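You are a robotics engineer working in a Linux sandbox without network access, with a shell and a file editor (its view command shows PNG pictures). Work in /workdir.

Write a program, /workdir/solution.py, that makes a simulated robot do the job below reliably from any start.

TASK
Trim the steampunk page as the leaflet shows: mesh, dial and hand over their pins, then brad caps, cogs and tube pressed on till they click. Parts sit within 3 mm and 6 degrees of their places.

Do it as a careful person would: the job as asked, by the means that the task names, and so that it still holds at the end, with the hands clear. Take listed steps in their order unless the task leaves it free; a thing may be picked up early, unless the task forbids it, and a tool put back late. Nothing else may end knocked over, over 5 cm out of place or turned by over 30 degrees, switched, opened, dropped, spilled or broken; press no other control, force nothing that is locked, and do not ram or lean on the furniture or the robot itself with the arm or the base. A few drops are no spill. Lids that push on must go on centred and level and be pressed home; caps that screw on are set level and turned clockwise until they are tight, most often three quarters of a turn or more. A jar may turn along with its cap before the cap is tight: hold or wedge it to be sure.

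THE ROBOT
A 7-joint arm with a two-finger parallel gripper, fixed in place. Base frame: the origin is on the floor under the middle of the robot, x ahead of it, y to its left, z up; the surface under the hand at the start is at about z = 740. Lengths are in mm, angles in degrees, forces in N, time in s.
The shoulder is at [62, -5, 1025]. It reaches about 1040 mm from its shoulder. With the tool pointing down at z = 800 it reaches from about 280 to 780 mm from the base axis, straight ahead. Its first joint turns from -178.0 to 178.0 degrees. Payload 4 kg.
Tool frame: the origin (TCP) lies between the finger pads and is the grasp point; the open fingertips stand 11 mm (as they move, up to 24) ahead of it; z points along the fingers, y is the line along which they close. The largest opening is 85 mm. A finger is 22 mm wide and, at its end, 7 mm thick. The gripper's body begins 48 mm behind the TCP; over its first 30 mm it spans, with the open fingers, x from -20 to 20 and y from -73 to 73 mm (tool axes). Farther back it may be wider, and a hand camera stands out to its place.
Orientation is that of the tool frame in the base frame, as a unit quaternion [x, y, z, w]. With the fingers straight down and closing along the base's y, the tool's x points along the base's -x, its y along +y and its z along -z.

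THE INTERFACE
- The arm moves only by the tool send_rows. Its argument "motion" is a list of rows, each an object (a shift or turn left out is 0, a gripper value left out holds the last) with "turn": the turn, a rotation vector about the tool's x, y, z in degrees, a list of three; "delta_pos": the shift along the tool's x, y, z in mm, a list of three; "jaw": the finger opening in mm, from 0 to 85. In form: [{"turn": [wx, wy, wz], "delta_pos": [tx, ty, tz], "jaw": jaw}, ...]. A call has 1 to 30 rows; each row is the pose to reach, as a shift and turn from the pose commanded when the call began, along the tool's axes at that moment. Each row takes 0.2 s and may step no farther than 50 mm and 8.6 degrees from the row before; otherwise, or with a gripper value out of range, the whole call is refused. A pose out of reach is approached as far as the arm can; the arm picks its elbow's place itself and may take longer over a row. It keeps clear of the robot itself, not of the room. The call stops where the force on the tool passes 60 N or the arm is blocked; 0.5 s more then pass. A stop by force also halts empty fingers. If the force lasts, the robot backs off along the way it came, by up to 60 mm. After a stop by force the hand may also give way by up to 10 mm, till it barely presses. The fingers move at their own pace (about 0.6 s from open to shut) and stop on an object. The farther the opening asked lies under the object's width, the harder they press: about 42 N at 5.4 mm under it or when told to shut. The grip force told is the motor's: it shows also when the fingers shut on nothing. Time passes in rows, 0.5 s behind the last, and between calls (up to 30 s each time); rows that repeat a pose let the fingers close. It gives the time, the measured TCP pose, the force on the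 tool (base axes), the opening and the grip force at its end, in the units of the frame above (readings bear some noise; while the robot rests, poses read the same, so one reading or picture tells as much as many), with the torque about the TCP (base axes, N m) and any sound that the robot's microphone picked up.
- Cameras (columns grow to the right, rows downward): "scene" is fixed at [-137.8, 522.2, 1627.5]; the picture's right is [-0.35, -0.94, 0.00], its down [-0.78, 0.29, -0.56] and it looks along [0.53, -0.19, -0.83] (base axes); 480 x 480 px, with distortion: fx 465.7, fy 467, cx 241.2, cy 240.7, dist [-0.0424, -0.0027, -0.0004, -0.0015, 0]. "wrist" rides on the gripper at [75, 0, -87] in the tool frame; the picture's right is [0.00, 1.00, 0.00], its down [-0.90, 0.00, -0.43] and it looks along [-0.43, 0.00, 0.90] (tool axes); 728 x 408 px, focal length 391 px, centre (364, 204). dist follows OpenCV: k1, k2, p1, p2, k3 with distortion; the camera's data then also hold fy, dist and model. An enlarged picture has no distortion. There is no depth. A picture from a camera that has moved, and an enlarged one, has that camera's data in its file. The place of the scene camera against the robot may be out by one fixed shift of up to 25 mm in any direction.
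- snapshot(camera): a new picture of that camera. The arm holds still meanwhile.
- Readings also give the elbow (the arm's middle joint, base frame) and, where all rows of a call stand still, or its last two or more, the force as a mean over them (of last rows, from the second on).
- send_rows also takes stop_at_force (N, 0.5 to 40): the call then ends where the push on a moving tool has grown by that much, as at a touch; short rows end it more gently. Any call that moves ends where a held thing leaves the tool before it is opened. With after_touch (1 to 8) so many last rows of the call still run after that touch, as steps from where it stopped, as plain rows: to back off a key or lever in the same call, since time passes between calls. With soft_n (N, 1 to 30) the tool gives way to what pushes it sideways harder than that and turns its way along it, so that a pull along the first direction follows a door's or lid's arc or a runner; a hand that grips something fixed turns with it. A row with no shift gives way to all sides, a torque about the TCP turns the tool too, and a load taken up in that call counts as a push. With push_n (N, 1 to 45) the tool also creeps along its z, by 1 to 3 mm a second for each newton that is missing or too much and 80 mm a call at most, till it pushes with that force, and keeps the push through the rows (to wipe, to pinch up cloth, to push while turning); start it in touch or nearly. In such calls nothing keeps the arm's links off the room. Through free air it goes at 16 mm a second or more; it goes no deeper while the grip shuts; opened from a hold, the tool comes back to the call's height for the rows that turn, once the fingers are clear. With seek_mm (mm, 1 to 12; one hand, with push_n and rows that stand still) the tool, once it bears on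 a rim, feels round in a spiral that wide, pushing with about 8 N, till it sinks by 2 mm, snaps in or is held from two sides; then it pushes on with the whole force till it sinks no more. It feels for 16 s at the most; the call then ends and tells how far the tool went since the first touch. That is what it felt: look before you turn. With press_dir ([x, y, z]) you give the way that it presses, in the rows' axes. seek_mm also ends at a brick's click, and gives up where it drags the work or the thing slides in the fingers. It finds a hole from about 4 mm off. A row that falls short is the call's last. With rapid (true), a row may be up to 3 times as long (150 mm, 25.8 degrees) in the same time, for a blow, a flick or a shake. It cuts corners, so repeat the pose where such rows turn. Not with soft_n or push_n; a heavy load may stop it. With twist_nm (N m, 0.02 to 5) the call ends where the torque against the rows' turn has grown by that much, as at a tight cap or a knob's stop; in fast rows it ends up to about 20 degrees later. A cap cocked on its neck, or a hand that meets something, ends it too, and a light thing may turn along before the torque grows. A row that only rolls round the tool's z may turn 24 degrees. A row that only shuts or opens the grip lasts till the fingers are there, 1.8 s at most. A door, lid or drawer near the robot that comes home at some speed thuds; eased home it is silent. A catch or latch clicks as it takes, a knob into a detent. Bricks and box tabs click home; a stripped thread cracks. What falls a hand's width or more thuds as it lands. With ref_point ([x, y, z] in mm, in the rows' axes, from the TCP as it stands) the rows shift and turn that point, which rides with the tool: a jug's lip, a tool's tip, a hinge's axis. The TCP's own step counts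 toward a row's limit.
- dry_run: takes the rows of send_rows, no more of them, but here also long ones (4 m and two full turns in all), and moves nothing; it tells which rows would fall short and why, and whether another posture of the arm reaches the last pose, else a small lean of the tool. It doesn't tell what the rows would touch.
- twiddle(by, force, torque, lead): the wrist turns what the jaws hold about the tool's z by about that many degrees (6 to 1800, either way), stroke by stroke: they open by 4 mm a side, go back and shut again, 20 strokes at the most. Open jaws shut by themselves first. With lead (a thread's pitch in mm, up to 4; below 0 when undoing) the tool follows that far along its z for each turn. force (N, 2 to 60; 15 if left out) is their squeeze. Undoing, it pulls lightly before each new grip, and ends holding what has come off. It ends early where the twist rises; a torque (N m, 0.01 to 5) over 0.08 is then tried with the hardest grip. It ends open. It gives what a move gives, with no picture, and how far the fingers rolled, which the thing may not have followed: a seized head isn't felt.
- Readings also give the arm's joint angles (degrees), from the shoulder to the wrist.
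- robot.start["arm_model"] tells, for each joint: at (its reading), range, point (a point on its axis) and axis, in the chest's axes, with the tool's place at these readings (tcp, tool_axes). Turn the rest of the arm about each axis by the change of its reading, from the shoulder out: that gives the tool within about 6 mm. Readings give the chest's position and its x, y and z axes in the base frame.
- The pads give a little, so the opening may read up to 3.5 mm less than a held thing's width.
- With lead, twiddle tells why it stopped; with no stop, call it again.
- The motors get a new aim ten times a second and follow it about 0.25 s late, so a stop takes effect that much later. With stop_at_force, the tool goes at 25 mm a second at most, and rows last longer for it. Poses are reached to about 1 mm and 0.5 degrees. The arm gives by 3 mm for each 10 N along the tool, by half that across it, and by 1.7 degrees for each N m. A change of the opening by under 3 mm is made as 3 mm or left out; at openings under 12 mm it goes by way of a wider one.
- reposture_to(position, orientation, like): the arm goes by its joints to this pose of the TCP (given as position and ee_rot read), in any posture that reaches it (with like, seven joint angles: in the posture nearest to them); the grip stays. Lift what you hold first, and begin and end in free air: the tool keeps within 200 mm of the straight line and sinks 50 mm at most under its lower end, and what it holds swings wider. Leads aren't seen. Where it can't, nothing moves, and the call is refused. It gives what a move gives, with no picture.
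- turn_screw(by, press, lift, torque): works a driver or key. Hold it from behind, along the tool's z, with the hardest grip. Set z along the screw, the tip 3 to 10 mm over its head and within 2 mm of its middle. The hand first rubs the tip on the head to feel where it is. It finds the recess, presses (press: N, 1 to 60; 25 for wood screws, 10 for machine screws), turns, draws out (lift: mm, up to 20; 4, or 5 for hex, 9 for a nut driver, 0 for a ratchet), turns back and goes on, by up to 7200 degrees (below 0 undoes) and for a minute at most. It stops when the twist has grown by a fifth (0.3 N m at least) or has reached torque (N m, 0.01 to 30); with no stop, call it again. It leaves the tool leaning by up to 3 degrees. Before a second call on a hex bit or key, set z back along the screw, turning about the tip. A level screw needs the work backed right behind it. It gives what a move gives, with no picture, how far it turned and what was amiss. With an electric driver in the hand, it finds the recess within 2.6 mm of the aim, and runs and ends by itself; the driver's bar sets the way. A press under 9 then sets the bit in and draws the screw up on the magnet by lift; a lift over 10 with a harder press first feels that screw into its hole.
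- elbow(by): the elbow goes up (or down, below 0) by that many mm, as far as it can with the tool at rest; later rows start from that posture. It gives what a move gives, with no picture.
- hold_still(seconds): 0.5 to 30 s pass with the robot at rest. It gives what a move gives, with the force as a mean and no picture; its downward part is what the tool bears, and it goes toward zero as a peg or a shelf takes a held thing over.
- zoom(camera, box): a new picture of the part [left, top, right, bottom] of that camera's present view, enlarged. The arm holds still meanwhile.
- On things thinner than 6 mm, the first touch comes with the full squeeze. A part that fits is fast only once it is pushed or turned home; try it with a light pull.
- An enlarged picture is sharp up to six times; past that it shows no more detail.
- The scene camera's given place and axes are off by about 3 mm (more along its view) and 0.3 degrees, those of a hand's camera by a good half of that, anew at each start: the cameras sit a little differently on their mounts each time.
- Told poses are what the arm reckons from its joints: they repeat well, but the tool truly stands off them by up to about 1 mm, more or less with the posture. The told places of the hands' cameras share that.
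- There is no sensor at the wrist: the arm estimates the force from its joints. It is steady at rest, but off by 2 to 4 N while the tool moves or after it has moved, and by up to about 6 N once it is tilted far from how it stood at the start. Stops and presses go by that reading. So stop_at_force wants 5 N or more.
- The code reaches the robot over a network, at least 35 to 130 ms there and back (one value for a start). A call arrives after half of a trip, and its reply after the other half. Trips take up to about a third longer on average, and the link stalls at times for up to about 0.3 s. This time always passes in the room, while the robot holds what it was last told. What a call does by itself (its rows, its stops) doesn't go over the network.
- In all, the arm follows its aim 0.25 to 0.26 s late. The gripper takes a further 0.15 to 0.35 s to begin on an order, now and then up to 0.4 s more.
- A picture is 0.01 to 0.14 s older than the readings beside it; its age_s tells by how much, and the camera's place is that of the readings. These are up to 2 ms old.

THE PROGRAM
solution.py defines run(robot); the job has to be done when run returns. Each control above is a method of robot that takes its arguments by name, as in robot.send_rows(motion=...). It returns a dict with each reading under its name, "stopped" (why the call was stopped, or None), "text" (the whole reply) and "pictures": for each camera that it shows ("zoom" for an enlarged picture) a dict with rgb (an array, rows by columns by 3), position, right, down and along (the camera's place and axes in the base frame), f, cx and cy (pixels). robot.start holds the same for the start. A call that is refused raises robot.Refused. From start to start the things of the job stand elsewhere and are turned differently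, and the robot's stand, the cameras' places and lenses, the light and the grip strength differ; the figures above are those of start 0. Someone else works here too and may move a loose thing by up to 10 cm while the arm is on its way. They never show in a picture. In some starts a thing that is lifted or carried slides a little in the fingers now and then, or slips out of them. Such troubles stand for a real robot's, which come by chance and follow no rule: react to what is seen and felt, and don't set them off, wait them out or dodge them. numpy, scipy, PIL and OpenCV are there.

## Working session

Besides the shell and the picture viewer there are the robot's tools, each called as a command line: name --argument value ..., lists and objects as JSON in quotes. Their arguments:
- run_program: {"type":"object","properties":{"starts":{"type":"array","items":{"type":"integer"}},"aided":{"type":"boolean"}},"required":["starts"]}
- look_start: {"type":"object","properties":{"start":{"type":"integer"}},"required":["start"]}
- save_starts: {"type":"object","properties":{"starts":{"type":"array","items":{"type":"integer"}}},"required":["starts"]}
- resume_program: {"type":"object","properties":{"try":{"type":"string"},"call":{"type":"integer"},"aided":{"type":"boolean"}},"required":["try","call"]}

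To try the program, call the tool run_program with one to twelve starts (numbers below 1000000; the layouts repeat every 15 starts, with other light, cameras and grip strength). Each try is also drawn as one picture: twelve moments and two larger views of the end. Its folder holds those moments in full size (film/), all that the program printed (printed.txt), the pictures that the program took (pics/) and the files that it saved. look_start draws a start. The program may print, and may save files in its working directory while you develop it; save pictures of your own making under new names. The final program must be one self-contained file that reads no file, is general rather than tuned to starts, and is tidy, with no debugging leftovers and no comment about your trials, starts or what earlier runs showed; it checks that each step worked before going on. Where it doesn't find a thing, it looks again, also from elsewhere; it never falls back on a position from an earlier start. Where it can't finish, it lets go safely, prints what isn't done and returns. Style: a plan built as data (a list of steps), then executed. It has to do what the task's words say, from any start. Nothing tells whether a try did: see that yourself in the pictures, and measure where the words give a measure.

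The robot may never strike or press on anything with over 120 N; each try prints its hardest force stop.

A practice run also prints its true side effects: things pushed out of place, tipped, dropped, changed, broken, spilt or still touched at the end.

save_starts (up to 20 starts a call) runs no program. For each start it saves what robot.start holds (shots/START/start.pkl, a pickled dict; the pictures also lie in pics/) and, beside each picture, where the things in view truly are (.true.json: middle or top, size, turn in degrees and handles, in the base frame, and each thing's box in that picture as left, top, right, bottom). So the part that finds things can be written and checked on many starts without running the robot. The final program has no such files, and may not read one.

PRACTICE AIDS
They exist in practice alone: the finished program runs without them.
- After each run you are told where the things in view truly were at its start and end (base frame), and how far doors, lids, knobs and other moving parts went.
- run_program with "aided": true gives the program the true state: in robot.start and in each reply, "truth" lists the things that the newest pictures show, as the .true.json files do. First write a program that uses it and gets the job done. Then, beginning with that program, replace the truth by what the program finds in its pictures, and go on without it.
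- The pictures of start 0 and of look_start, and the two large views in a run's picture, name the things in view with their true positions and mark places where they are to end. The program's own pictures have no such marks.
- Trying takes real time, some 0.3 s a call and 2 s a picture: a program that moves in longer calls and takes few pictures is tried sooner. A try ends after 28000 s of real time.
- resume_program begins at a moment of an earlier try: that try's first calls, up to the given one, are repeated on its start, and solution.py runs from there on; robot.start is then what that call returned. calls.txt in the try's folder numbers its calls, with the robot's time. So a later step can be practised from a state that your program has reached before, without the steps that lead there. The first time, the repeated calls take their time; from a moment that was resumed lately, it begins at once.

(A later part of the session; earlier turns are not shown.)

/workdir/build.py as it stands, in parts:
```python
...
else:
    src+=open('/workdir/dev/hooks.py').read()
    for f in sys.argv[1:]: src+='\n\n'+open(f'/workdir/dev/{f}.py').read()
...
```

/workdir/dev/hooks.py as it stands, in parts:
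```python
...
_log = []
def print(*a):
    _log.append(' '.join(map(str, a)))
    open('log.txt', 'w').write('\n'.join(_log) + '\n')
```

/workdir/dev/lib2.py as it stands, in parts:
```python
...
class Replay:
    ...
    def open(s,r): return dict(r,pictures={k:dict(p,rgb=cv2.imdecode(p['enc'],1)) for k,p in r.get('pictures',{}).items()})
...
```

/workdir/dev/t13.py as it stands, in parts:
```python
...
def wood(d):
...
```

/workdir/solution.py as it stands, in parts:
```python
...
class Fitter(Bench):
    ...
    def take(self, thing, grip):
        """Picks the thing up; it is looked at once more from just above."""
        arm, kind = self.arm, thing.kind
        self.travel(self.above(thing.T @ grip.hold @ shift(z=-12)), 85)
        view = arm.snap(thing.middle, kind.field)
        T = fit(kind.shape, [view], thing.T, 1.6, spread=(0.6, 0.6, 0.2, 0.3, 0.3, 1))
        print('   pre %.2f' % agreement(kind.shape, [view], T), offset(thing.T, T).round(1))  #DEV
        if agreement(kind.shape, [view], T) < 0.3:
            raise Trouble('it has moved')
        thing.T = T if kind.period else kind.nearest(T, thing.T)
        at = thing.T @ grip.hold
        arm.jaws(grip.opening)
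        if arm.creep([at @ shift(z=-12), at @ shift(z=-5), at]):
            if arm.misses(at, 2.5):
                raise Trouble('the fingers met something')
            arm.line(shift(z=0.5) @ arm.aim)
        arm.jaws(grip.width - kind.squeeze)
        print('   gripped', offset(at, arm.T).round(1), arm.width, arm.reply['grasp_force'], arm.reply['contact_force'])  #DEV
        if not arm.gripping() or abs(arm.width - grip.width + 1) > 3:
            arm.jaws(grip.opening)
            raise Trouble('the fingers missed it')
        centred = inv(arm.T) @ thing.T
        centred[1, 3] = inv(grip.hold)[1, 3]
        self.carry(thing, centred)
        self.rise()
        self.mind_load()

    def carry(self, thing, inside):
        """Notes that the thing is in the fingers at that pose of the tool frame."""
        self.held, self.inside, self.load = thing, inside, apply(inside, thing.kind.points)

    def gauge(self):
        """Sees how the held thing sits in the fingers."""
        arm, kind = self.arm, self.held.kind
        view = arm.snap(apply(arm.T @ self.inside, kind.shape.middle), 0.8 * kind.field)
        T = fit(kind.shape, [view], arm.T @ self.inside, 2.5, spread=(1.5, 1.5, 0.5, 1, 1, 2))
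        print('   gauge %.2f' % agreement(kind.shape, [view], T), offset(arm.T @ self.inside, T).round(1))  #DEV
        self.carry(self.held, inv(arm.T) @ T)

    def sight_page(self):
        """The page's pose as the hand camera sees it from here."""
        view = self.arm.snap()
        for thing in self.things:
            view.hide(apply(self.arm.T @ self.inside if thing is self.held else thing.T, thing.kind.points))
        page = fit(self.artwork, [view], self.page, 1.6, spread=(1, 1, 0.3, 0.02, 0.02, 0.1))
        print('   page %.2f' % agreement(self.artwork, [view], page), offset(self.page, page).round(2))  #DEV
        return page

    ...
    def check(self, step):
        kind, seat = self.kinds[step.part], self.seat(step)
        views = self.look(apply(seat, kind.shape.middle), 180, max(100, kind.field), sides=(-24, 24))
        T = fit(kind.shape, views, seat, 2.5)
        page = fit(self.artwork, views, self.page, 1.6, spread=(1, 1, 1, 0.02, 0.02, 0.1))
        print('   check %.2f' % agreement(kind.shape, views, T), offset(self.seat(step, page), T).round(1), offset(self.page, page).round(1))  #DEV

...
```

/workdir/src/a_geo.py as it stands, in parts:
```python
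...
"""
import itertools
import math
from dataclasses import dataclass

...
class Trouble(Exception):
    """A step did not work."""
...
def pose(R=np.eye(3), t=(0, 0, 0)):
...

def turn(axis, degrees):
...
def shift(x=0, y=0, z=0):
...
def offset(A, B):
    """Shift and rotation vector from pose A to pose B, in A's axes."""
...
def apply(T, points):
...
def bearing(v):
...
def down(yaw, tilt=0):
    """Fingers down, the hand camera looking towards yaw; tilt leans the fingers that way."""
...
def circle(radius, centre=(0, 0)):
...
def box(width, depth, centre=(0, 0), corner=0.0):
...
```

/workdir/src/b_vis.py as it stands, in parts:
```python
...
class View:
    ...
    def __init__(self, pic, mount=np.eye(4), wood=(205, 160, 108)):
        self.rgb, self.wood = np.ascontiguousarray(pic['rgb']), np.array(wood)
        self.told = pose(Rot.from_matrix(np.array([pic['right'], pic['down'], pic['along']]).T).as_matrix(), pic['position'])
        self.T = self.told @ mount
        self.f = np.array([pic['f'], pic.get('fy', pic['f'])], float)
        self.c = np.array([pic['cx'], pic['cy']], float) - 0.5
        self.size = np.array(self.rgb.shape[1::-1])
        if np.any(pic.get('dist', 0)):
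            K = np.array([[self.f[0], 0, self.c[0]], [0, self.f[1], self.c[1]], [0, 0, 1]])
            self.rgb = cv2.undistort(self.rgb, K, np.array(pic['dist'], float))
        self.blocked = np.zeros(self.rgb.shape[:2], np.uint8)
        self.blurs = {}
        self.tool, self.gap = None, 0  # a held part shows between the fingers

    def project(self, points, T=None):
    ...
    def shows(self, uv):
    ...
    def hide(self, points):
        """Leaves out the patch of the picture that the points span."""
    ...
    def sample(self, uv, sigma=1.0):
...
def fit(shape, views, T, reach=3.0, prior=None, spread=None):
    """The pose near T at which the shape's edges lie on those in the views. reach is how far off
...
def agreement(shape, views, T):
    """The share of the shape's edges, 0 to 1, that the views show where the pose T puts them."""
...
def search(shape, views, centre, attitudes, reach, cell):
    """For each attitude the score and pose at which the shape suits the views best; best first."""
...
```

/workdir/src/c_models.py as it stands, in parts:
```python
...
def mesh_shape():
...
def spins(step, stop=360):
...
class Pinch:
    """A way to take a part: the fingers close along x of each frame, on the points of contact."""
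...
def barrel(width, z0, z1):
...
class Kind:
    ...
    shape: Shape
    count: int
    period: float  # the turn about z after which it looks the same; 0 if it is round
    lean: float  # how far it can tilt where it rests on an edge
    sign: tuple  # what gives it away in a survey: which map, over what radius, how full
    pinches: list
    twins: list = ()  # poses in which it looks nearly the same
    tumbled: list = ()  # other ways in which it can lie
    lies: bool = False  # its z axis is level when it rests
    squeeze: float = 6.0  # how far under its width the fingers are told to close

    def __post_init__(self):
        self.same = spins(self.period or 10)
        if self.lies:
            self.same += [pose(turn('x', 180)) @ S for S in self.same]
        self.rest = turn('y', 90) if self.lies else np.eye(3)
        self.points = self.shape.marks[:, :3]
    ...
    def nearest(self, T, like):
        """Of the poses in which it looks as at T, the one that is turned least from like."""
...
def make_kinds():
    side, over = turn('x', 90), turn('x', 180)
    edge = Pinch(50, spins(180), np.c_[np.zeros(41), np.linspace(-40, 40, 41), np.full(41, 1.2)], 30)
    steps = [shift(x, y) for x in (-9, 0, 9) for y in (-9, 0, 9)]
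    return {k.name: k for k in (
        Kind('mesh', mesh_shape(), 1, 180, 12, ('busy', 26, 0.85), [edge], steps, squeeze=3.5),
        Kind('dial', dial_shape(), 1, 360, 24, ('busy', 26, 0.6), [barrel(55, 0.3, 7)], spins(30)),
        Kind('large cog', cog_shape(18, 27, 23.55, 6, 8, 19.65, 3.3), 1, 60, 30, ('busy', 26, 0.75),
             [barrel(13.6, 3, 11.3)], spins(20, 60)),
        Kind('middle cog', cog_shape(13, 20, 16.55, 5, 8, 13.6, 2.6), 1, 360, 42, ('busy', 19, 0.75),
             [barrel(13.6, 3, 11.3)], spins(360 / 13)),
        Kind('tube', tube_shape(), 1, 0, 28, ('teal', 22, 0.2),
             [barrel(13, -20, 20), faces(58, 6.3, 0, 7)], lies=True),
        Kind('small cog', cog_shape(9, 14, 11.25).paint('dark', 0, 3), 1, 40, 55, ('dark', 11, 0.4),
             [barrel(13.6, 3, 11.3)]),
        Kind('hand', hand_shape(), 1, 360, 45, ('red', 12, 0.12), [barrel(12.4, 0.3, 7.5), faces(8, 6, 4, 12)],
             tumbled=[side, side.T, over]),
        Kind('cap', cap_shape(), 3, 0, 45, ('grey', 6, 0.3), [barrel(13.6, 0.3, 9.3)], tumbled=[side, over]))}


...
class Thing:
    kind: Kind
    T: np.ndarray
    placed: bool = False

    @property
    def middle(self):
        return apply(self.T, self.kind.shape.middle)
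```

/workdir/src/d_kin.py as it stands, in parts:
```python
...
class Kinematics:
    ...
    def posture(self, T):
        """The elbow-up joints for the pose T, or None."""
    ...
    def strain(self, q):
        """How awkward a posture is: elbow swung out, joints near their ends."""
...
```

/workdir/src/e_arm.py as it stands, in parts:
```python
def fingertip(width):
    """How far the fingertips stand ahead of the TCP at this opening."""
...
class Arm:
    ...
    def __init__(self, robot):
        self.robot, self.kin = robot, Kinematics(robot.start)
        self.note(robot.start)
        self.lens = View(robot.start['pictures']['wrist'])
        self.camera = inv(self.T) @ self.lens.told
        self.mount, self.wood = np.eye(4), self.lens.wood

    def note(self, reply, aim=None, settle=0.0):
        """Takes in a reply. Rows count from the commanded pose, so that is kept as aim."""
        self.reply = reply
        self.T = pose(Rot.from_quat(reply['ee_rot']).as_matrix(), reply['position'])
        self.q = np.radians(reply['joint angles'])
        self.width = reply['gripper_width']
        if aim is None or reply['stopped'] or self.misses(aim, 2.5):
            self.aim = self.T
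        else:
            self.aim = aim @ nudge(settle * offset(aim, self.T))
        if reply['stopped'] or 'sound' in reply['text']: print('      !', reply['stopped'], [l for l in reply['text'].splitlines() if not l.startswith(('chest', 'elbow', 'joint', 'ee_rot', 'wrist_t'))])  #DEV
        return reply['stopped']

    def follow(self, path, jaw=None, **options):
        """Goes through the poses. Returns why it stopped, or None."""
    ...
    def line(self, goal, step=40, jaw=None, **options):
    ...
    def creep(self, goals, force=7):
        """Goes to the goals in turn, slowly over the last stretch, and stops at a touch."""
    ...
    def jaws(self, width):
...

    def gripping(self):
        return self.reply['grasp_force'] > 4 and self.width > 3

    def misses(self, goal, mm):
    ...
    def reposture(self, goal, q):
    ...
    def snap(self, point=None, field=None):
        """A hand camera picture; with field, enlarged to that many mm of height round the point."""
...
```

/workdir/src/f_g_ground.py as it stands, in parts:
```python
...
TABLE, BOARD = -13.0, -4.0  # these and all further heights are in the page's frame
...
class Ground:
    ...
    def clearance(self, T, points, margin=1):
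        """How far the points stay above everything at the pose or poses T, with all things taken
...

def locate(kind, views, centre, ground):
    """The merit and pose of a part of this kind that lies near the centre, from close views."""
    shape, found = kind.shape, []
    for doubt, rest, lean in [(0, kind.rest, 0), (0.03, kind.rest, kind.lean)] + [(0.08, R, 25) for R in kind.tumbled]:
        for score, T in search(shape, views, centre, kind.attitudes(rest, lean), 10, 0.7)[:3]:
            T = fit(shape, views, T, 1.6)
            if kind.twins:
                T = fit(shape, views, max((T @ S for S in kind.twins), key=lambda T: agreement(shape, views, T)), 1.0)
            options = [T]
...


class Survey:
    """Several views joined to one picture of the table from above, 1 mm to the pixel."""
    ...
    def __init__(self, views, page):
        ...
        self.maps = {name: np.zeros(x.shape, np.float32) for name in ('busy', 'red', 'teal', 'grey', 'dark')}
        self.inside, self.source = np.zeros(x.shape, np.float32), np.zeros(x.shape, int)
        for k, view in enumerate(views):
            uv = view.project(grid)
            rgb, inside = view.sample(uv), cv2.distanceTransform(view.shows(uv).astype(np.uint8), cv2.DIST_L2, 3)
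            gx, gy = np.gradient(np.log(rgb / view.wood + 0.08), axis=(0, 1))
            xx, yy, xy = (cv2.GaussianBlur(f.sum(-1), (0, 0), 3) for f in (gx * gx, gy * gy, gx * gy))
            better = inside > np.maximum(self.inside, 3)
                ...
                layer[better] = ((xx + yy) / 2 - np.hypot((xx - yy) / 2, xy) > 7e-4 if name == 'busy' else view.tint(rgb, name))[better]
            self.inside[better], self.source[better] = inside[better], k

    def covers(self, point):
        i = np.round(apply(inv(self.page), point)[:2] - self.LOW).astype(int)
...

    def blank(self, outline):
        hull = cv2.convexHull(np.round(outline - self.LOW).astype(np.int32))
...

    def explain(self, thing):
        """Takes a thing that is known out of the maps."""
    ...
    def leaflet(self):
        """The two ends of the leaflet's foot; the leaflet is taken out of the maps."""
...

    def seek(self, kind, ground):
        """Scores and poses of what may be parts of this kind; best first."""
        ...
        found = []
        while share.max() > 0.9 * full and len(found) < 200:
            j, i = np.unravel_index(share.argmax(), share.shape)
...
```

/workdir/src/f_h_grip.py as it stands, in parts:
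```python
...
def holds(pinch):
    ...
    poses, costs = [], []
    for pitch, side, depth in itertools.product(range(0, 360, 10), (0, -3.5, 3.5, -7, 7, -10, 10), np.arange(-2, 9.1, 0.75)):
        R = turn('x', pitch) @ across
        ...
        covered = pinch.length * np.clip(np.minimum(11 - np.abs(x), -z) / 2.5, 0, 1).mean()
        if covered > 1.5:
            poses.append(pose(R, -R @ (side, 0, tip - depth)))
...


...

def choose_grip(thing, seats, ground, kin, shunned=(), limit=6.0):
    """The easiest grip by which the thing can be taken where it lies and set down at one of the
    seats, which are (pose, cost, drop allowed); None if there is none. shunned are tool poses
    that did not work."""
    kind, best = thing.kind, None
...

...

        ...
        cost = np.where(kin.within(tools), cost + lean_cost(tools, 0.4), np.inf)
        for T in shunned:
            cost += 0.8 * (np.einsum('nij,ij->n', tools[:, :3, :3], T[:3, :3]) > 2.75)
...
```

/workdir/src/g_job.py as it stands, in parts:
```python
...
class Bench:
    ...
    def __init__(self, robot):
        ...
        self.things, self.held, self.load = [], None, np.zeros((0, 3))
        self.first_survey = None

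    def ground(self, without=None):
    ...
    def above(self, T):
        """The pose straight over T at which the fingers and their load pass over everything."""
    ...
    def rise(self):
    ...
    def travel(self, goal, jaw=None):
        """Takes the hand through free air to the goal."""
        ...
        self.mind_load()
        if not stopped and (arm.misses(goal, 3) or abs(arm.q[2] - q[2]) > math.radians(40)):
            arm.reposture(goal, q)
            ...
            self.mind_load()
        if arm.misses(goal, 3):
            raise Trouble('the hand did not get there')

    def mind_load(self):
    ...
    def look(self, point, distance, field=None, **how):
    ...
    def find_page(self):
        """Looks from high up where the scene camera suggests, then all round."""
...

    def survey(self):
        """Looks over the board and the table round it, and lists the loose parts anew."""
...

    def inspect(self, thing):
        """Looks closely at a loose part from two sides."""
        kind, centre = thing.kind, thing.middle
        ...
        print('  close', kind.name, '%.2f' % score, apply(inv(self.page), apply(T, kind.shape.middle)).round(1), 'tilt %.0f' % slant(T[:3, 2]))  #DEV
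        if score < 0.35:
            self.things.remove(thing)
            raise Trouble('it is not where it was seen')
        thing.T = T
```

```bash
cd /workdir; python - <<'E'
p='src/e_arm.py'; s=open(p).read()
s=s.replace("""        self.note(robot.start)
""","""        self.clicks = 0  # snaps heard, less pops
        self.note(robot.start)
""")
a=s.index("        if reply['stopped'] or 'sound'"); b=s.index("        return reply['stopped']")
s=s[:a]+"""        heard = str(reply.get('heard', ''))
        self.clicks += heard.count('snap') + heard.count('click') - heard.count('pop')
        if reply['stopped'] or heard: print('      !', (reply['stopped'] or '')[:60], heard, reply['contact_force'])  #DEV
"""+s[b:]
s=s.replace("""    def gripping(self):""","""    def push(self, force, side=(0, 0, 0)):
        \"\"\"Bears straight down with that force; side is a shift across it.\"\"\"
        self.follow([shift(*side) @ self.aim] * 6, push_n=force, press_dir=(-self.aim[2, :3]).tolist())

    def gripping(self):""")
open(p,'w').write(s)

p='src/c_models.py'; s=open(p).read()
s=s.replace("""    edge = Pinch(50, spins(180), np.c_[np.zeros(41), np.linspace(-40, 40, 41), np.full(41, 1.2)], 30)""",
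"""    edge = Pinch(50, spins(180), np.array([(0, y, z) for y in range(-40, 41, 2) for z in (0.2, 1.2, 2.2)]), 16)""")
s=s.replace("Kind('mesh', mesh_shape(), 1, 180, 12,","Kind('mesh', mesh_shape(), 1, 180, 24,").replace("steps, squeeze=3.5)","steps, squeeze=4.5)")
open(p,'w').write(s)

p='src/f_h_grip.py'; s=open(p).read()
s=s.replace("np.arange(-2, 9.1, 0.75)","np.arange(-2, 9.1, 0.7)").replace("if covered > 1.5:","if covered > 1.2:")
open(p,'w').write(s)

p='src/f_g_ground.py'; s=open(p).read()
s=s.replace("""        self.inside, self.source = np.zeros(x.shape, np.float32), np.zeros(x.shape, int)
""","""        self.inside, self.source = np.zeros(x.shape, np.float32), np.zeros(x.shape, int)
        self.tone = np.zeros(x.shape + (3,), np.float32)
""")
s=s.replace("""            gx, gy = np.gradient(np.log(rgb / view.wood + 0.08), axis=(0, 1))
""","""            tone = np.log(rgb / view.wood + 0.08)
            gx, gy = np.gradient(tone, axis=(0, 1))
""")
s=s.replace("self.inside[better], self.source[better] = inside[better], k","self.inside[better], self.source[better], self.tone[better] = inside[better], k, tone[better]")
a=s.index("    def covers(self"); b=s.index("    def blank(self")
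s=s[:a]+'''    def compare(self, before):
        """Leaves in the maps only what has come onto the page since that survey."""
        page = (np.abs(self.x) < 108) & (np.abs(self.y) < 140) & (self.inside > 0) & (before.inside > 0)
        tone = self.tone - np.median((self.tone - before.tone)[page], 0)
        changed = np.maximum(tone - cv2.dilate(before.tone, None), cv2.erode(before.tone, None) - tone).max(-1) > 0.1
        changed = cv2.morphologyEx(np.float32(changed & page), cv2.MORPH_CLOSE, np.ones((7, 7)))
        self.maps = {name: changed.copy() for name in self.maps}

'''+s[b:]
s=s.replace("def seek(self, kind, ground):","def seek(self, kind, ground, sure=0.9):").replace("share.max() > 0.9 * full","share.max() > sure * full")
s=s.replace('''def locate(kind, views''','''def locate_held(kind, view, T):
    """The agreement and pose of a part that was at T in the fingers and may have slid in them."""
    shape, tool = kind.shape, view.tool
    step = min(8, math.degrees(1.9 / shape.radius))
    turns = [np.arange(-(most // step), most // step + 1) * step for most in (32, 20 * (kind.period > 0))]
    attitudes = [Rot.from_rotvec(pitch * tool[:3, 1], degrees=True).as_matrix() @ T[:3, :3] @ turn('z', yaw)
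                 for pitch, yaw in itertools.product(*turns)]
    found = [(0.07, fit(shape, [view], T, 1.6, spread=(1, 1, 0.5, 1, 1, 2)))]
    for score, U in search(shape, [view], apply(T, shape.middle), attitudes, 14, 0.7)[:4]:
        found.append((0, fit(shape, [view], U, 1.6, spread=(2, 2, 2, 3, 3, 3))))
    bonus, T = max(found, key=lambda f: f[0] + agreement(shape, [view], f[1]))
    return agreement(shape, [view], T), T


def locate(kind, views''')
open(p,'w').write(s)

p='src/g_job.py'; s=open(p).read()
s=s.replace("        self.first_survey = None\n","        self.last_glance, self.duds = None, []\n")
a=s.index("        if not stopped and (arm.misses(goal, 3) or"); b=s.index("        if arm.misses(goal, 3):\n            raise")
s=s[:a]+'''        if not stopped and arm.misses(goal, 3):
            arm.line(shift(z=70) @ arm.aim)
            arm.reposture(shift(z=70) @ goal, q)
            arm.line(goal, 20)
            print('      reposture', offset(goal, arm.T).round(1), np.degrees(arm.q - q).round())  #DEV
        elif abs(arm.q[2]) > math.radians(35):
            print('      elbow', np.degrees(arm.q).round(), arm.reply['elbow'], end=' ')  #DEV
            arm.note(self.robot.elbow(by=150), goal)
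            print(offset(goal, arm.T).round(1), np.degrees(arm.q).round(), arm.reply['elbow'])  #DEV
        self.mind_load()
'''+s[b:]
a=s.index("    def survey(self)"); b=s.index("    def inspect(self")
s=s[:a]+'''    def glance(self):
        """The page from straight above, always seen from the same place."""
        return Survey(self.look(self.page[:3, 3], 350, 215, yaws=[bearing(self.page[:3, 0])], tilt=-20), self.page)

    def survey(self, wide=False):
        """Looks over the board, the table round it and the page, and lists the loose parts anew."""
        yaw, views = bearing(self.page[:3, 0]), []
        stations = [(x, 0) for x in range(-340, 341, 170)]
        if wide:
            stations = [(-340, 150), (-500, 150), (-500, -30)] + stations + [(500, -30), (500, 150), (340, 150)]
        for at in stations[::-1 if apply(inv(self.page), self.arm.T[:3, 3])[0] > 0 else 1]:
            with contextlib.suppress(Trouble):
                views += self.look(apply(self.page, (*at, 0)), 390, 255, yaws=[yaw, yaw + 180], tilt=-10)
        if self.last_glance is None:
            bare = apply(self.page, [(x, y, BOARD) for x in np.r_[-300:-110:10, 120:310:10] for y in range(-140, 141, 10)])
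            self.arm.wood[:] = np.median(np.vstack([v.sample(uv)[v.shows(uv)] for v in views for uv in [v.project(bare)]]), 0)
        table, page = Survey(views, self.page), self.glance()
        page.compare(self.last_glance or page)
        self.last_glance = self.last_glance or page
        self.leaflet = table.leaflet()
        table.blank(box(191, 255))
        self.things = [t for t in self.things if t.placed]
        ground = self.ground()
        for kind in self.kinds.values():
            loose = kind.count - sum(t.kind is kind for t in self.things)
            found = sorted(table.seek(kind, ground) + page.seek(kind, ground, 0.4), key=lambda f: -f[0]) if loose else []
            for score, T in found:
                thing = Thing(kind, T)
                taken = [t.middle for t in self.things + self.duds if t.kind is kind]
                if loose and all(norm(thing.middle - at) > 11 for at in taken):
                    loose -= 1
                    self.things.append(thing)
                    table.explain(thing)
                    print('  seen', kind.name, '%.2f' % score, apply(inv(self.page), thing.middle).round())  #DEV

'''+s[b:]
a=s.index("        if score < 0.35:\n            self.things.remove")
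s=s[:a]+'''        if score < 0.35:
            self.things.remove(thing)
            self.duds.append(thing)
            return False
        thing.T = T
        return True

    def find(self, kind):
        """A loose part of this kind, seen from close by."""
        for wide in (None, False, False, True, True):
            if wide is not None:
                self.survey(wide)
            for thing in [t for t in self.things if t.kind is kind and not t.placed]:
                if self.inspect(thing):
                    return thing
        raise Trouble('it was not found')


'''
s=s.replace('"""Looks closely at a loose part from two sides."""','"""Looks closely at a loose part from two sides; says whether it is there."""')
open(p,'w').write(s)
p='src/b_vis.py'; s=open(p).read()
s=s.replace("np.ascontiguousarray(pic['rgb']), np.array(wood)","np.ascontiguousarray(pic['rgb']), np.asarray(wood, float)")
open(p,'w').write(s)
p='src/a_geo.py'; s=open(p).read()
s=s.replace("import itertools\n","import contextlib\nimport itertools\n")
open(p,'w').write(s)
p='dev/hooks.py'; s=open(p).read()
s=s.replace("""def print(*a):
    _log.append(' '.join(map(str, a)))
    open('log.txt', 'w').write('\\n'.join(_log) + '\\n')""","""import re
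def print(*a, end='\\n'):
    _log.append(re.sub(r' +', ' ', re.sub(r'np.(float|int)\\d\\d|array', '', ' '.join(map(str, a)))) + end)
    open('log.txt', 'w').write(''.join(_log))""")
open(p,'w').write(s)
E
cat > src/h_fit.py <<'E'
# ---------------------------------------------------------------- fitting the parts

@dataclass(eq=False)
class Step:
    part: str
    place: tuple  # on the page
    yaw: float
    entry: float  # how far over its place the part clears its pins or clips
    click: bool


PLAN = [Step('mesh', (-50, 35, 0), 0, 10.2, False),
        Step('dial', (40, 62, 0), 0, 24, False),
        Step('hand', (40, 62, 8), 30, 16, False),
        Step('cap', (-50, 71, 2.4), 0, 7.8, True),
        Step('cap', (-50, -1, 2.4), 0, 7.8, True),
        Step('cap', (40, 62, 16), 0, 8, True),
        Step('large cog', (50, -70, 2), 0, 8.2, True),
        Step('middle cog', (16.4, -36.4, 2), 0, 8.2, True),
        Step('small cog', (44.7, -16.6, 2), 0, 8.2, True),
        Step('tube', (-46, -88, 11.2), 0, 7, True)]


class Fitter(Bench):
    """Takes parts up, puts them on the page and presses them home."""

    def seat(self, step, page=None):
        return (self.page if page is None else page) @ pose(turn('z', step.yaw) @ self.kinds[step.part].rest, step.place)

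    def take(self, thing, grip):
        """Picks the thing up; it is looked at once more from just above."""
        arm, kind = self.arm, thing.kind
        self.travel(self.above(thing.T @ grip.hold @ shift(z=-12)), 85)
        view = arm.snap(thing.middle, kind.field)
        T = fit(kind.shape, [view], thing.T, 1.6, spread=(0.6, 0.6, 0.2, 0.3, 0.3, 1))
        print('   pre %.2f' % agreement(kind.shape, [view], T), offset(thing.T, T).round(1))  #DEV
        if agreement(kind.shape, [view], T) < 0.3:
            raise Trouble('it has moved')
        thing.T = kind.nearest(T, thing.T)
        at = thing.T @ grip.hold
        thing.tried.append(at)
        arm.jaws(grip.opening)
        if arm.creep([at @ shift(z=-12), at @ shift(z=-5), at]):
            if arm.misses(at, 2.5):
                raise Trouble('the fingers met something')
            arm.line(shift(z=0.3) @ arm.aim)
        arm.jaws(grip.width - kind.squeeze)
        print('   gripped', offset(at, arm.T).round(1), arm.width, arm.reply['grasp_force'], arm.reply['contact_force'])  #DEV
        if not arm.gripping() or abs(arm.width - grip.width + 0.5) > 3:
            raise Trouble('the fingers missed it')
        inside = inv(arm.T) @ thing.T
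        inside[1, 3] = inv(grip.hold)[1, 3]
        self.carry(thing, inside)
        arm.line(shift(z=8) @ arm.aim, 3)
        self.rise()
        self.mind_load()
        thing.tried.clear()

    def carry(self, thing, inside):
        """Notes that the thing is in the fingers at that pose of the tool frame."""
        self.held, self.inside, self.load = thing, inside, apply(inside, thing.kind.points)

    def gauge(self):
        """Sees how the held thing sits in the fingers."""
        arm, kind = self.arm, self.held.kind
        before = arm.T @ self.inside
        score, T = locate_held(kind, arm.snap(apply(before, kind.shape.middle), 0.9 * kind.field), before)
        print('   gauge %.2f' % score, ((inv(arm.T) @ T)[:3, 3] - self.inside[:3, 3]).round(1), offset(before, T)[3:].round(1))  #DEV
        if score < 0.3:
            raise Trouble('it sits badly in the fingers')
        self.carry(self.held, inv(arm.T) @ T)

    def sight_page(self):
        """The page's pose as the hand camera sees it from here."""
        view = self.arm.snap()
        for thing in self.things:
            view.hide(apply(self.arm.T @ self.inside if thing is self.held else thing.T, thing.kind.points))
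        page = fit(self.artwork, [view], self.page, 2.5, spread=(1.5, 1.5, 0.3, 0.02, 0.02, 0.2))
        print('   page %.2f' % agreement(self.artwork, [view], page), offset(self.page, page).round(1))  #DEV
        return page

    def let_go(self):
        """Opens the fingers a little and draws them away."""
        arm = self.arm
        arm.jaws(arm.width + 7)
        if self.held:
            self.held.T = arm.T @ self.inside
        self.held, self.load = None, np.zeros((0, 3))
        arm.line(arm.aim @ shift(z=-12), 5)
        self.rise()

    def put_on(self, step, grip):
        """Lowers the held part over its pins or into its clips and lets it go."""
        arm, kind = self.arm, self.held.kind
        hover = shift(z=step.entry + 12) @ grip.seat @ inv(self.inside)
        self.travel(self.above(hover))
        for attempt in range(4):
            arm.creep([hover, hover])
            self.mind_load()
            self.gauge()
            home = kind.nearest(self.seat(step, self.sight_page()), arm.T @ self.inside) @ inv(self.inside)
            hover = shift(z=step.entry + 8) @ home
            arm.line(hover, 5)
            self.mind_load()
            arm.creep([shift(z=step.entry + 2) @ home, shift(z=-0.3) @ home])
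            self.mind_load()
            left = arm.T[2, 3] - home[2, 3]
            print('   down', (arm.T[:3, 3] - home[:3, 3]).round(1), arm.reply['contact_force'])  #DEV
            if left < max(3.5, step.entry - 5):
                return self.let_go()
            arm.line(hover, 5)
        raise Trouble('it did not go onto its place')

    def spare_seats(self, thing):
        """Ways to set the thing down on a bare spot of the board, each with its cost."""
        kind, ground = thing.kind, self.ground(thing)
        disc = np.vstack([np.c_[circle(r), np.zeros(72)] for r in np.arange(2, kind.shape.radius + 28, 4)])
        spots = [self.page @ shift(x, y, BOARD) for x in range(-280, 281, 10) for y in range(-110, 111, 10) if abs(x) > 130]
        spots = np.array([T for T in spots if 420 < norm(T[:2, 3]) < 680])
        rough = np.abs(ground.clearance(spots, disc)) + np.abs(ground.clearance(spots @ shift(x=0.1), disc, 2))
        spot = spots[np.argmin(200 * rough + norm(spots[:, :3, 3] - thing.middle, axis=1)), :3, 3]
        ways = [(kind.rest, 0)] + [(turn('z', -side) @ turn('x', tilt) @ turn('z', side) @ kind.rest, cost)
                                   for tilt, cost in kind.topples for side in range(0, 360, 20)]
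        if norm(spot - thing.middle) > 25:
            ways.append((thing.T[:3, :3], 2.5))
        seats = []
        for (R, cost), yaw in itertools.product(ways, range(0, 360, 90)):
            R = turn('z', yaw + bearing(spot)) @ R
            seats.append((pose(R, spot - (R @ kind.shape.middle) * (1, 1, 0) - (0, 0, (kind.points @ R[2]).min())), cost, 2.0))
        return seats

    def put_aside(self, seat):
        """Sets the held part down on the board."""
        arm = self.arm
        self.travel(self.above(seat @ inv(self.inside)))
        with contextlib.suppress(Trouble):
            self.gauge()
        rest = shift(z=self.page[2, 3] + BOARD - apply(arm.aim, self.load)[:, 2].min()) @ arm.aim
        arm.creep([shift(z=8) @ rest, rest])
        self.mind_load()
        self.let_go()

    def make_safe(self):
        """After a mishap: leaves the fingers empty and in free air."""
        with contextlib.suppress(Trouble):
            if self.held:
                self.held.T = self.arm.T @ self.inside
                seats = self.spare_seats(self.held)
                self.put_aside(max((s[0] for s in seats), key=lambda T: np.trace(T[:3, :3].T @ self.held.T[:3, :3])))
        if self.arm.gripping() or self.held:
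            self.let_go()
        self.rise()

    def fetch(self, step):
        """Gets a part for the step into the fingers. One that lies awkwardly is first set down
        somewhere better."""
        kind = self.kinds[step.part]
        seats = [(self.seat(step) @ S, 0, 2.5) for S in kind.same]
        for _ in range(4):
            thing = self.find(kind)
            ground = self.ground(thing)
            grip = choose_grip(thing, seats, ground, self.kin, 2.8)
            spare = None if grip else choose_grip(thing, self.spare_seats(thing), ground, self.kin, 9)
            if not spare:
                grip = grip or choose_grip(thing, seats, ground, self.kin, 9)
                if not grip:
                    break
                self.take(thing, grip)
                return grip
            self.take(thing, spare)
            self.put_aside(spare.seat)
        raise Trouble('there is no way to take it')

    def press(self, step):
        """Presses on the part with the shut fingertips, harder and harder, until it clicks."""
        arm, kind, seat = self.arm, self.kinds[step.part], self.seat(step)
        top = np.r_[seat[:2, 3], apply(seat, kind.points)[:, 2].max() + fingertip(0)]
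        poses = [pose(down(bearing(self.page[:3, 0]) + yaw), top) for yaw in (0, 180)]
        at = min(poses, key=lambda T: self.kin.strain(self.kin.posture(T)) + norm(offset(arm.T, T)[3:]) / 180)
        self.travel(self.above(at), 0)
        arm.creep([shift(z=8) @ at, shift(z=-3) @ at])
        print('   touch', (arm.T[:3, 3] - top).round(1), arm.reply['contact_force'])  #DEV
        across = np.zeros(3)
        for force in (10, 18, 26, 33, 39, 45, 45):
            if arm.clicks > 0:
                break
            arm.push(force, across)
            across = 0.12 * np.array(arm.reply['contact_force']) * (1, 1, 0)
            print('   push', force, (arm.T[:3, 3] - top).round(1), arm.reply['contact_force'])  #DEV
        arm.push(2)
        print('   eased', (arm.T[:3, 3] - top).round(1), arm.reply['contact_force'])  #DEV
        arm.line(shift(z=10) @ arm.aim, 4)
        print('   lifted', (arm.T[:3, 3] - top).round(1), arm.reply['contact_force'])  #DEV
        self.rise()

    def sits(self, step, thing, proud=1.5):
        """Looks from two sides whether the thing is at its place, at most proud mm too high."""
        kind, seat = thing.kind, self.seat(step)
        views = self.look(apply(seat, kind.shape.middle), 180, max(100, kind.field), sides=(-24, 24))
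        page = fit(self.artwork, views, self.page, 1.6, spread=(1, 1, 1, 0.02, 0.02, 0.1))
        for other, view in itertools.product(self.things, views):
            if other.placed and other.T[2, 3] > seat[2, 3] + 1 and norm(other.middle - thing.middle) < 40:
                view.hide(apply(other.T, other.kind.points))
        T = max((fit(kind.shape, views, shift(z=z) @ seat @ S, 2.5) for z in (0, 2) for S in [np.eye(4), *kind.twins]),
                key=lambda T: agreement(kind.shape, views, T))
        seat = self.seat(step, page)
        thing.T = T = kind.nearest(T, seat)
        off, angle = T[:3, 3] - seat[:3, 3], norm(offset(seat, T)[3:])
        print('   check %.2f' % agreement(kind.shape, views, T), off.round(1), offset(seat, T)[3:].round(1), offset(self.page, page)[:3].round(1))  #DEV
        return agreement(kind.shape, views, T) > 0.4 and norm(off[:2]) < 2 and abs(off[2]) < proud and angle < 4.5 + 1.5 * proud * step.click

    def do(self, step):
        """Fits one part and makes sure of it."""
        grip = self.fetch(step)
        thing, self.arm.clicks = self.held, 0
        self.put_on(step, grip)
        if not self.sits(step, thing, 3 if step.click else 1.5):
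            raise Trouble('it does not sit right')
        if step.click:
            self.press(step)
            if self.arm.clicks < 1 or not self.sits(step, thing):
                raise Trouble('it did not click home')
        thing.placed, self.duds = True, []
        self.last_glance = self.glance()
        return thing


def run(robot):
    fitter = Fitter(robot)
    fitter.find_page()
    fitter.survey()
    done = {}
    for step in PLAN:
        print('==', step.part, fitter.arm.reply['t'])  #DEV
        for attempt in range(6):
            try:
                done[step] = fitter.do(step)
                break
            except Trouble as trouble:
                print('TROUBLE', trouble)  #DEV
                fitter.make_safe()
    print('== final', fitter.arm.reply['t'])  #DEV
    for step, thing in done.items():
        print(step.part, fitter.sits(step, thing))
E
python - <<'E'
p='/workdir/src/c_models.py'; s=open(p).read()
s=s.replace("from dataclasses","from dataclasses")
s=s.replace("""    lies: bool = False""","""    topples: list = ((20, 0.5),)  # tilts at which it may be let go, and their costs
    lies: bool = False""")
s=s.replace("tumbled=[side, side.T, over]),","tumbled=[side, side.T, over], topples=[(20, 0.4), (35, 0.8), (46, 1.4), (90, 3), (115, 3.5)]),")
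s=s.replace("[barrel(13.6, 0.3, 9.3)], tumbled=[side, over]))}","[barrel(13.6, 0.3, 9.3)],\n             tumbled=[side, over], topples=[(20, 0.4), (33, 0.9), (90, 3), (115, 3.5)]))}")
s=s.replace("""    placed: bool = False

""","""    placed: bool = False
    tried: list = field(default_factory=list)  # tool poses from which taking it failed

""")
open(p,'w').write(s)
p='/workdir/src/a_geo.py'; s=open(p).read()
s=s.replace("import dataclass","import dataclass, field"); open(p,'w').write(s)
p='/workdir/src/f_h_grip.py'; s=open(p).read()
s=s.replace("kin, shunned=(), limit=6.0):","kin, limit):").replace("""None if there is none. shunned are tool poses
    that did not work.\"\"\"""","""None if none costs less than limit.\"\"\"""").replace("for T in shunned:","for T in thing.tried:")
open(p,'w').write(s)
E
python build.py main
```

```text
(no output)
```

run_program --starts '[0,1,2]' --aided true

```text
start 0: the program ran to its end; ended at 1604 s after 1092 calls; force stops 0; side effects: none; picture: runs/013_start0/film.png
truly, at the start (base frame, mm): stiffened mesh patch middle [308.0, 576.0, 758.0], turned -45.0 degrees; pocket watch dial middle [688.0, 269.0, 750.0], turned -66.0 degrees; red watch hand middle [594.0, 278.0, 753.0], turned 61.0 degrees; silver brad cap middle [289.0, 280.0, 746.0], turned -18.0 degrees; silver brad cap middle [377.0, 234.0, 755.0], turned -11.0 degrees; silver brad cap middle [544.0, 173.0, 755.0], turned -108.0 degrees; large page cog middle [237.0, 491.0, 756.0], turned 62.0 degrees; middle page cog middle [182.0, 639.0, 756.0], turned 32.0 degrees; small page cog middle [153.0, 475.0, 756.0], turned 42.0 degrees; teal glitter tube middle [269.0, 714.0, 756.0], turned 140.0 degrees; mesh-printed board page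 middle [378.0, 414.0, 763.0], turned -45.0 degrees; page project board middle [378.0, 414.0, 748.0], turned -45.0 degrees
truly, at the end (base frame, mm): stiffened mesh patch middle [368.0, 475.0, 754.0], turned -45.0 degrees; pocket watch dial middle [456.0, 434.0, 757.0], turned -45.0 degrees; silver brad cap middle [343.0, 448.0, 761.0], turned -25.0 degrees; silver brad cap middle [393.0, 499.0, 761.0], turned -61.0 degrees; silver brad cap middle [451.0, 429.0, 775.0], turned 153.0 degrees; large page cog middle [364.0, 329.0, 762.0], turned 15.0 degrees; middle page cog middle [182.0, 639.0, 756.0], turned 32.0 degrees; small page cog middle [398.0, 370.0, 762.0], turned -5.0 degrees; teal glitter tube middle [284.0, 384.0, 764.0], turned 135.0 degrees; mesh-printed board page middle [379.0, 414.0, 763.0], turned -45.0 degrees; page project board middle [378.0, 414.0, 748.0], turned -45.0 degrees; page leaflet middle [621.0, 597.0, 873.0], turned -53.0 degrees

start 1: the program ran to its end; ended at 773 s after 447 calls; force stops 0; side effects: none; picture: runs/013_start1/film.png
truly, at the start (base frame, mm): stiffened mesh patch middle [272.0, 682.0, 758.0], turned -45.0 degrees; pocket watch dial middle [548.0, 509.0, 753.0], turned 146.0 degrees; red watch hand middle [598.0, 428.0, 753.0], turned 91.0 degrees; silver brad cap middle [168.0, 516.0, 755.0], turned 55.0 degrees; silver brad cap middle [447.0, 287.0, 755.0], turned -113.0 degrees; silver brad cap middle [482.0, 225.0, 755.0], turned -132.0 degrees; large page cog middle [377.0, 320.0, 756.0], turned -92.0 degrees; middle page cog middle [132.0, 581.0, 756.0], turned 102.0 degrees; small page cog middle [251.0, 393.0, 752.0], turned -142.0 degrees; teal glitter tube middle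 [209.0, 741.0, 756.0], turned -137.0 degrees; mesh-printed board page middle [343.0, 520.0, 763.0], turned -45.0 degrees; page project board middle [343.0, 520.0, 748.0], turned -45.0 degrees
truly, at the end (base frame, mm): stiffened mesh patch middle [272.0, 682.0, 758.0], turned -45.0 degrees; pocket watch dial middle [548.0, 509.0, 753.0], turned 146.0 degrees; red watch hand middle [598.0, 428.0, 753.0], turned 91.0 degrees; silver brad cap middle [168.0, 516.0, 755.0], turned 55.0 degrees; silver brad cap middle [447.0, 287.0, 755.0], turned -113.0 degrees; silver brad cap middle [482.0, 225.0, 755.0], turned -132.0 degrees; large page cog middle [377.0, 320.0, 756.0], turned -92.0 degrees; middle page cog middle [132.0, 582.0, 756.0], turned 102.0 degrees; small page cog middle [251.0, 393.0, 752.0], turned -142.0 degrees; teal glitter tube middle [208.0, 742.0, 756.0], turned -137.0 degrees; mesh-printed board page middle [343.0, 520.0, 763.0], turned -45.0 degrees; page project board middle [343.0, 520.0, 748.0], turned -45.0 degrees; page leaflet middle [547.0, 795.0, 873.0], turned -46.0 degrees

start 2: the program ran to its end; ended at 810 s after 468 calls; force stops 0; side effects: none; picture: runs/013_start2/film.png
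truly, at the start (base frame, mm): stiffened mesh patch middle [272.0, 612.0, 758.0], turned -45.0 degrees; pocket watch dial middle [551.0, 367.0, 753.0], turned 84.0 degrees; red watch hand middle [638.0, 353.0, 753.0], turned 33.0 degrees; silver brad cap middle [288.0, 271.0, 746.0], turned 141.0 degrees; silver brad cap middle [371.0, 297.0, 755.0], turned -173.0 degrees; silver brad cap middle [338.0, 253.0, 755.0], turned 146.0 degrees; large page cog middle [117.0, 526.0, 756.0], turned 95.0 degrees; middle page cog middle [27.0, 591.0, 752.0], turned -79.0 degrees; small page cog middle [212.0, 628.0, 756.0], turned 122.0 degrees; teal glitter tube middle [169.0, 801.0, 747.0], turned -143.0 degrees; mesh-printed board page middle [343.0, 449.0, 763.0], turned -45.0 degrees; page project board middle [343.0, 449.0, 748.0], turned -45.0 degrees
truly, at the end (base frame, mm): stiffened mesh patch middle [454.0, 309.0, 750.0], turned -56.0 degrees; pocket watch dial middle [421.0, 470.0, 757.0], turned -46.0 degrees; red watch hand middle [424.0, 463.0, 765.0], turned -11.0 degrees; silver brad cap middle [415.0, 465.0, 775.0], turned 50.0 degrees; silver brad cap middle [358.0, 535.0, 761.0], turned 121.0 degrees; silver brad cap middle [307.0, 484.0, 761.0], turned 71.0 degrees; large page cog middle [329.0, 365.0, 762.0], turned 75.0 degrees; middle page cog middle [329.0, 412.0, 762.0], turned -44.0 degrees; small page cog middle [363.0, 406.0, 762.0], turned -5.0 degrees; teal glitter tube middle [248.0, 420.0, 764.0], turned 135.0 degrees; mesh-printed board page middle [343.0, 449.0, 763.0], turned -45.0 degrees; page project board middle [343.0, 449.0, 748.0], turned -45.0 degrees; page leaflet middle [569.0, 700.0, 873.0], turned -62.0 degrees
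```

```bash
cd /workdir; wc -l runs/013_*/log.txt; head -40 runs/013_start1/log.txt | cut -c1-200; echo; grep -v "seen\|elbow" runs/013_start2/log.txt | cut -c1-170 | head -75
```

```text
  354 runs/013_start0/log.txt
  291 runs/013_start1/log.txt
  223 runs/013_start2/log.txt
  868 total
 elbow [ 89. 73. 55. 34. -29. 97. -114.] [76.0, 404.1, 1139.8] [0.2 0.2 0.3 0.1 0.2 0. ] [ 80. 69. 16. 33. 6. 94. -126.] [132.0, 386.8, 1174.9]
 elbow [ 18. 58. -47. 78. 17. 54. 76.] [398.0, 105.0, 1252.3] [ 0.2 -0.3 -0.4 -0. 0. -0.3] [ 32. 50. -18. 78. -14. 54. 99.] [335.1, 165.9, 1297.1]
calibrated [-0.39 -0.86 4.78 0.07 -0.05 0.3 ] [342.62 520.22 743.77] [ -0.16 -0.08 -45.17] 5.32 [2057, 1356, 1832, 1088, 2150]
 seen mesh 0.66 [-162. 65. 5.]
 seen dial 0.70 [155. 138. -0.]
 seen large cog 0.60 [ 168. -116. 3.]
 seen middle cog 0.57 [-190. -106. 3.]
 seen tube 0.64 [-249. 63. 3.]
 seen small cog 0.32 [ 28. -156. -6.]
 seen hand 0.63 [248. 115. 0.]
 seen cap 0.59 [ 310. -110. 2.]
 seen cap 0.57 [240. -89. 2.]
 seen cap 0.56 [-118. -127. 2.]
== mesh 46.1
 close mesh 0.88 [-160.9 62.7 5.3] tilt 0
 grip cost 2.80 None
 grip cost 3.17 ((0.0), (0.0), (61), ([ 0. , 0. , -0.79]), (0.5), (0.3))
 pre 0.15 [-0.2 0.3 0. -0.1 0. -0.4]
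TROUBLE it has moved
 close mesh 0.89 [-160.8 62.7 5.3] tilt 0
 grip cost 2.80 None
 grip cost 3.16 ((0.0), (0.0), (61), ([ 0. , 0. , -0.79]), (0.5), (0.3))
 pre 0.23 [ 0.1 -0.5 -0.1 -0.1 0. -0.1]
TROUBLE it has moved
 close mesh 0.89 [-162.1 61.2 5.3] tilt 0
 grip cost 2.80 None
 grip cost 3.19 ((0.0), (0.0), (61), ([ 0. , 0. , -0.79]), (0.5), (0.3))
 pre 0.20 [-0.2 -0.4 0.1 -0.1 -0. -0.2]
TROUBLE it has moved
 close mesh 0.89 [-160.9 62.6 5.3] tilt 0
 grip cost 2.80 None
 grip cost 3.17 ((0.0), (0.0), (61), ([ 0. , 0. , -0.79]), (0.5), (0.3))
 pre 0.24 [ 0.1 -0.6 -0. -0.1 0. -0.1]
TROUBLE it has moved
 close mesh 0.87 [-161.9 61.2 5.3] tilt 0
 grip cost 2.80 None
 grip cost 3.17 ((0.0), (0.0), (61), ([ 0. , 0. , -0.79]), (0.5), (0.3))
 pre 0.22 [ 0.1 -0.6 0. -0.1 -0. 0.1]
TROUBLE it has moved
 close mesh 0.78 [-161.2 62.5 5.3] tilt 0

calibrated [ 0.77 -1.51 -2.16 -0.1 -0.08 -0.15] [343.1 449.13 752.87] [ 0.03 -0.01 -44.96] 0.62 [2069, 2311, 1821, 1911, 2133]
== mesh 46.5
 close mesh 0.81 [-165.1 65.4 5.7] tilt 0
 grip cost 1.84 ((0.0), (0.0), (61), ([ 0. , 0. , -1.49]), (8.1), (-0.3))
 pre 0.86 [ 0. -0.1 -0.3 -0.3 0.2 0. ]
 gripped [ 0.2 0.2 -0.4 -0.1 0.2 0.1] 45.1 0.1 [-1.4, -0.7, 0.3]
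TROUBLE the fingers missed it
 close mesh 0.89 [-172.1 65.9 5.2] tilt 0
 grip cost 2.80 None
 grip cost 3.23 ((0.0), (0.0), (61), ([ 0. , 0. , -0.79]), (0.4), (0.4))
 pre 0.82 [ 0.6 0.1 -0. 0.1 0.1 -0. ]
 gripped [-0.4 1.1 -2.4 0.2 -0.1 -0.1] 45.1 0.4 [-1.4, -0.2, 5.9]
TROUBLE the fingers missed it
 close mesh 0.83 [-170.4 66.2 5.2] tilt 0
 grip cost 2.80 None
 grip cost 4.04 ((0.0), (0.0), (61), ([ 0. , 0. , -0.79]), (0.4), (0.4))
 pre 0.81 [ 0.1 0.1 0.1 -0. 0.1 0.1]
 gripped [-0.7 0.2 -1.7 0.1 -0.1 0.3] 45.9 1.2 [-0.5, -1.5, 4.4]
TROUBLE the fingers missed it
 close mesh 0.88 [-168.1 66.4 5.2] tilt 0
 grip cost 2.80 None
 grip cost 4.01 ((0.0), (0.0), (61), ([ 0. , 0. , -0.79]), (0.4), (0.4))
 pre 0.85 [-0.2 -0. -0.1 -0.1 0.1 -0. ]
 gripped [-0.1 -0.3 0.4 0.1 0.3 -0.2] 50.0 19.7 [-0.5, -0.3, 1.2]
 gauge 0.83 [-0.1 -0.3 -0. ] [-0. 0. 0.2]
 close mesh 0.88 [179.5 -20.5 -2.8] tilt 0
 grip cost 2.80 None
 grip cost 3.21 ((0.0), (0.0), (61), ([ 0. , 0. , -0.79]), (0.4), (0.4))
 pre 0.79 [ 0.3 0.2 -0.1 -0.3 0.1 -0. ]
 gripped [ 0.8 -0.3 -2.6 0.1 0.3 -0.1] 45.1 0.1 [-1.4, -0.8, 5.0]
TROUBLE the fingers missed it
 close mesh 0.87 [178.8 -20.5 -2.8] tilt 0
 grip cost 2.80 None
 grip cost 3.84 ((0.0), (0.0), (61), ([ 0. , 0. , -0.79]), (0.4), (0.4))
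 pre 0.81 [ 0.2 0.2 -0.2 0.2 -0.1 -0. ]
 gripped [-1.2 0.7 -2.8 0.2 -0.1 -0. ] 45.1 0.1 [-2.2, -0.9, 5.7]
TROUBLE the fingers missed it
 close mesh 0.87 [177.5 -20.1 -2.8] tilt 0
 grip cost 2.80 None
 grip cost 4.00 ((0.0), (0.0), (61), ([ 0. , 0. , -0.79]), (0.4), (0.4))
 pre 0.80 [-0.2 -0.1 -0.2 -0.3 0.1 0. ]
 gripped [ 0.9 0.2 -2.9 0.1 -0. -0. ] 45.1 0.1 [-1.0, -1.8, 5.9]
TROUBLE the fingers missed it
== dial 211.4
 close dial 0.85 [205.7 89.2 0.4] tilt 0
 grip cost 0.81 ((0.0), (0.0), (66), ([ 0. , 0. , -2.92]), (1.2), (0.8))
 pre 0.89 [ 0.4 -0. -0.4 0.3 0.1 -0. ]
 gripped [ 0. 0.3 -0.3 -0.1 -0.3 -0. ] 54.0 22.7 [-1.7, 0.1, 1.3]
 gauge 0.88 [0. 0.1 0.1] [-0.2 -0. -0. ]
 page 0.86 [0.1 0.1 0. 0. 0. 0. ]
 down [0.7 0.7 0.1] [-0.9, -0.5, 2.5]
 check 0.78 [0.4 0.4 0.4] [ 0.1 0.1 -0.4] [0.2 0.5 0.2]
== hand 262.6
 close hand 0.82 [276.3 140.6 0. ] tilt 0
 grip cost 0.87 ((0.0), (0.0), (23.4), ([ 0. , 0. , -2.9]), (1.0), (0.6))
 pre 0.90 [-0.3 0.4 -0.1 -0.1 0. 0.5]
 gripped [ 0.3 -0.3 0.2 0.2 0. 0.2] 11.9 24.5 [-1.5, 0.1, 0.9]
 gauge 0.93 [-0.3 0.2 0.7] [-0.3 -0.1 -0. ]
 page 0.93 [ 0. 0.3 0. 0. -0. 0.1]
 down [-0.1 -0.3 -0.6] [-0.5, -0.3, 1.3]
 check 0.85 [-0. -0.4 0.1] [-0.4 -1.3 0.4] [ 0.2 0.3 -0.1]
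== cap 306.8
 close cap 0.68 [127.6 -88.6 2. ] tilt 0
 grip cost 0.52 ((0.0), (0.0), (24.6), ([ 0. , 0. , -3.59]), (1.2), (3.6))
 pre 0.91 [-0.7 -0.7 -0. 0. 0. -0. ]
 gripped [ 0.2 -0.3 -0.5 0.1 -0.2 -0.2] 13.2 21.1 [-1.4, -0.1, 3.4]
 gauge 0.87 [-0.9 -0. 0.4] [0.2 0.3 0. ]
 page 0.89 [ 0.1 0.4 0.3 -0. 0. 0. ]
 down [-0.1 0.1 0.2] [0.2, 0.5, 2.8]
 check 0.87 [ 0.4 -0.1 1. ] [ 0.4 -0.6 0. ] [ 0.5 0.1 -0.9]
 ! stopped in row 17: the force on the tool changed by as much [-1.2, -0.8, 1.3]
 touch [0. 0.6 1.8] [-1.2, -0.8, 1.3]
 push 10 [0.1 0.8 1.3] [-2.7, -1.6, 10.5]
 ! snap [-4.7, -4.3, 17.9]
 push 18 [-0.1 1.8 0.1] [-4.7, -4.3, 17.9]
```

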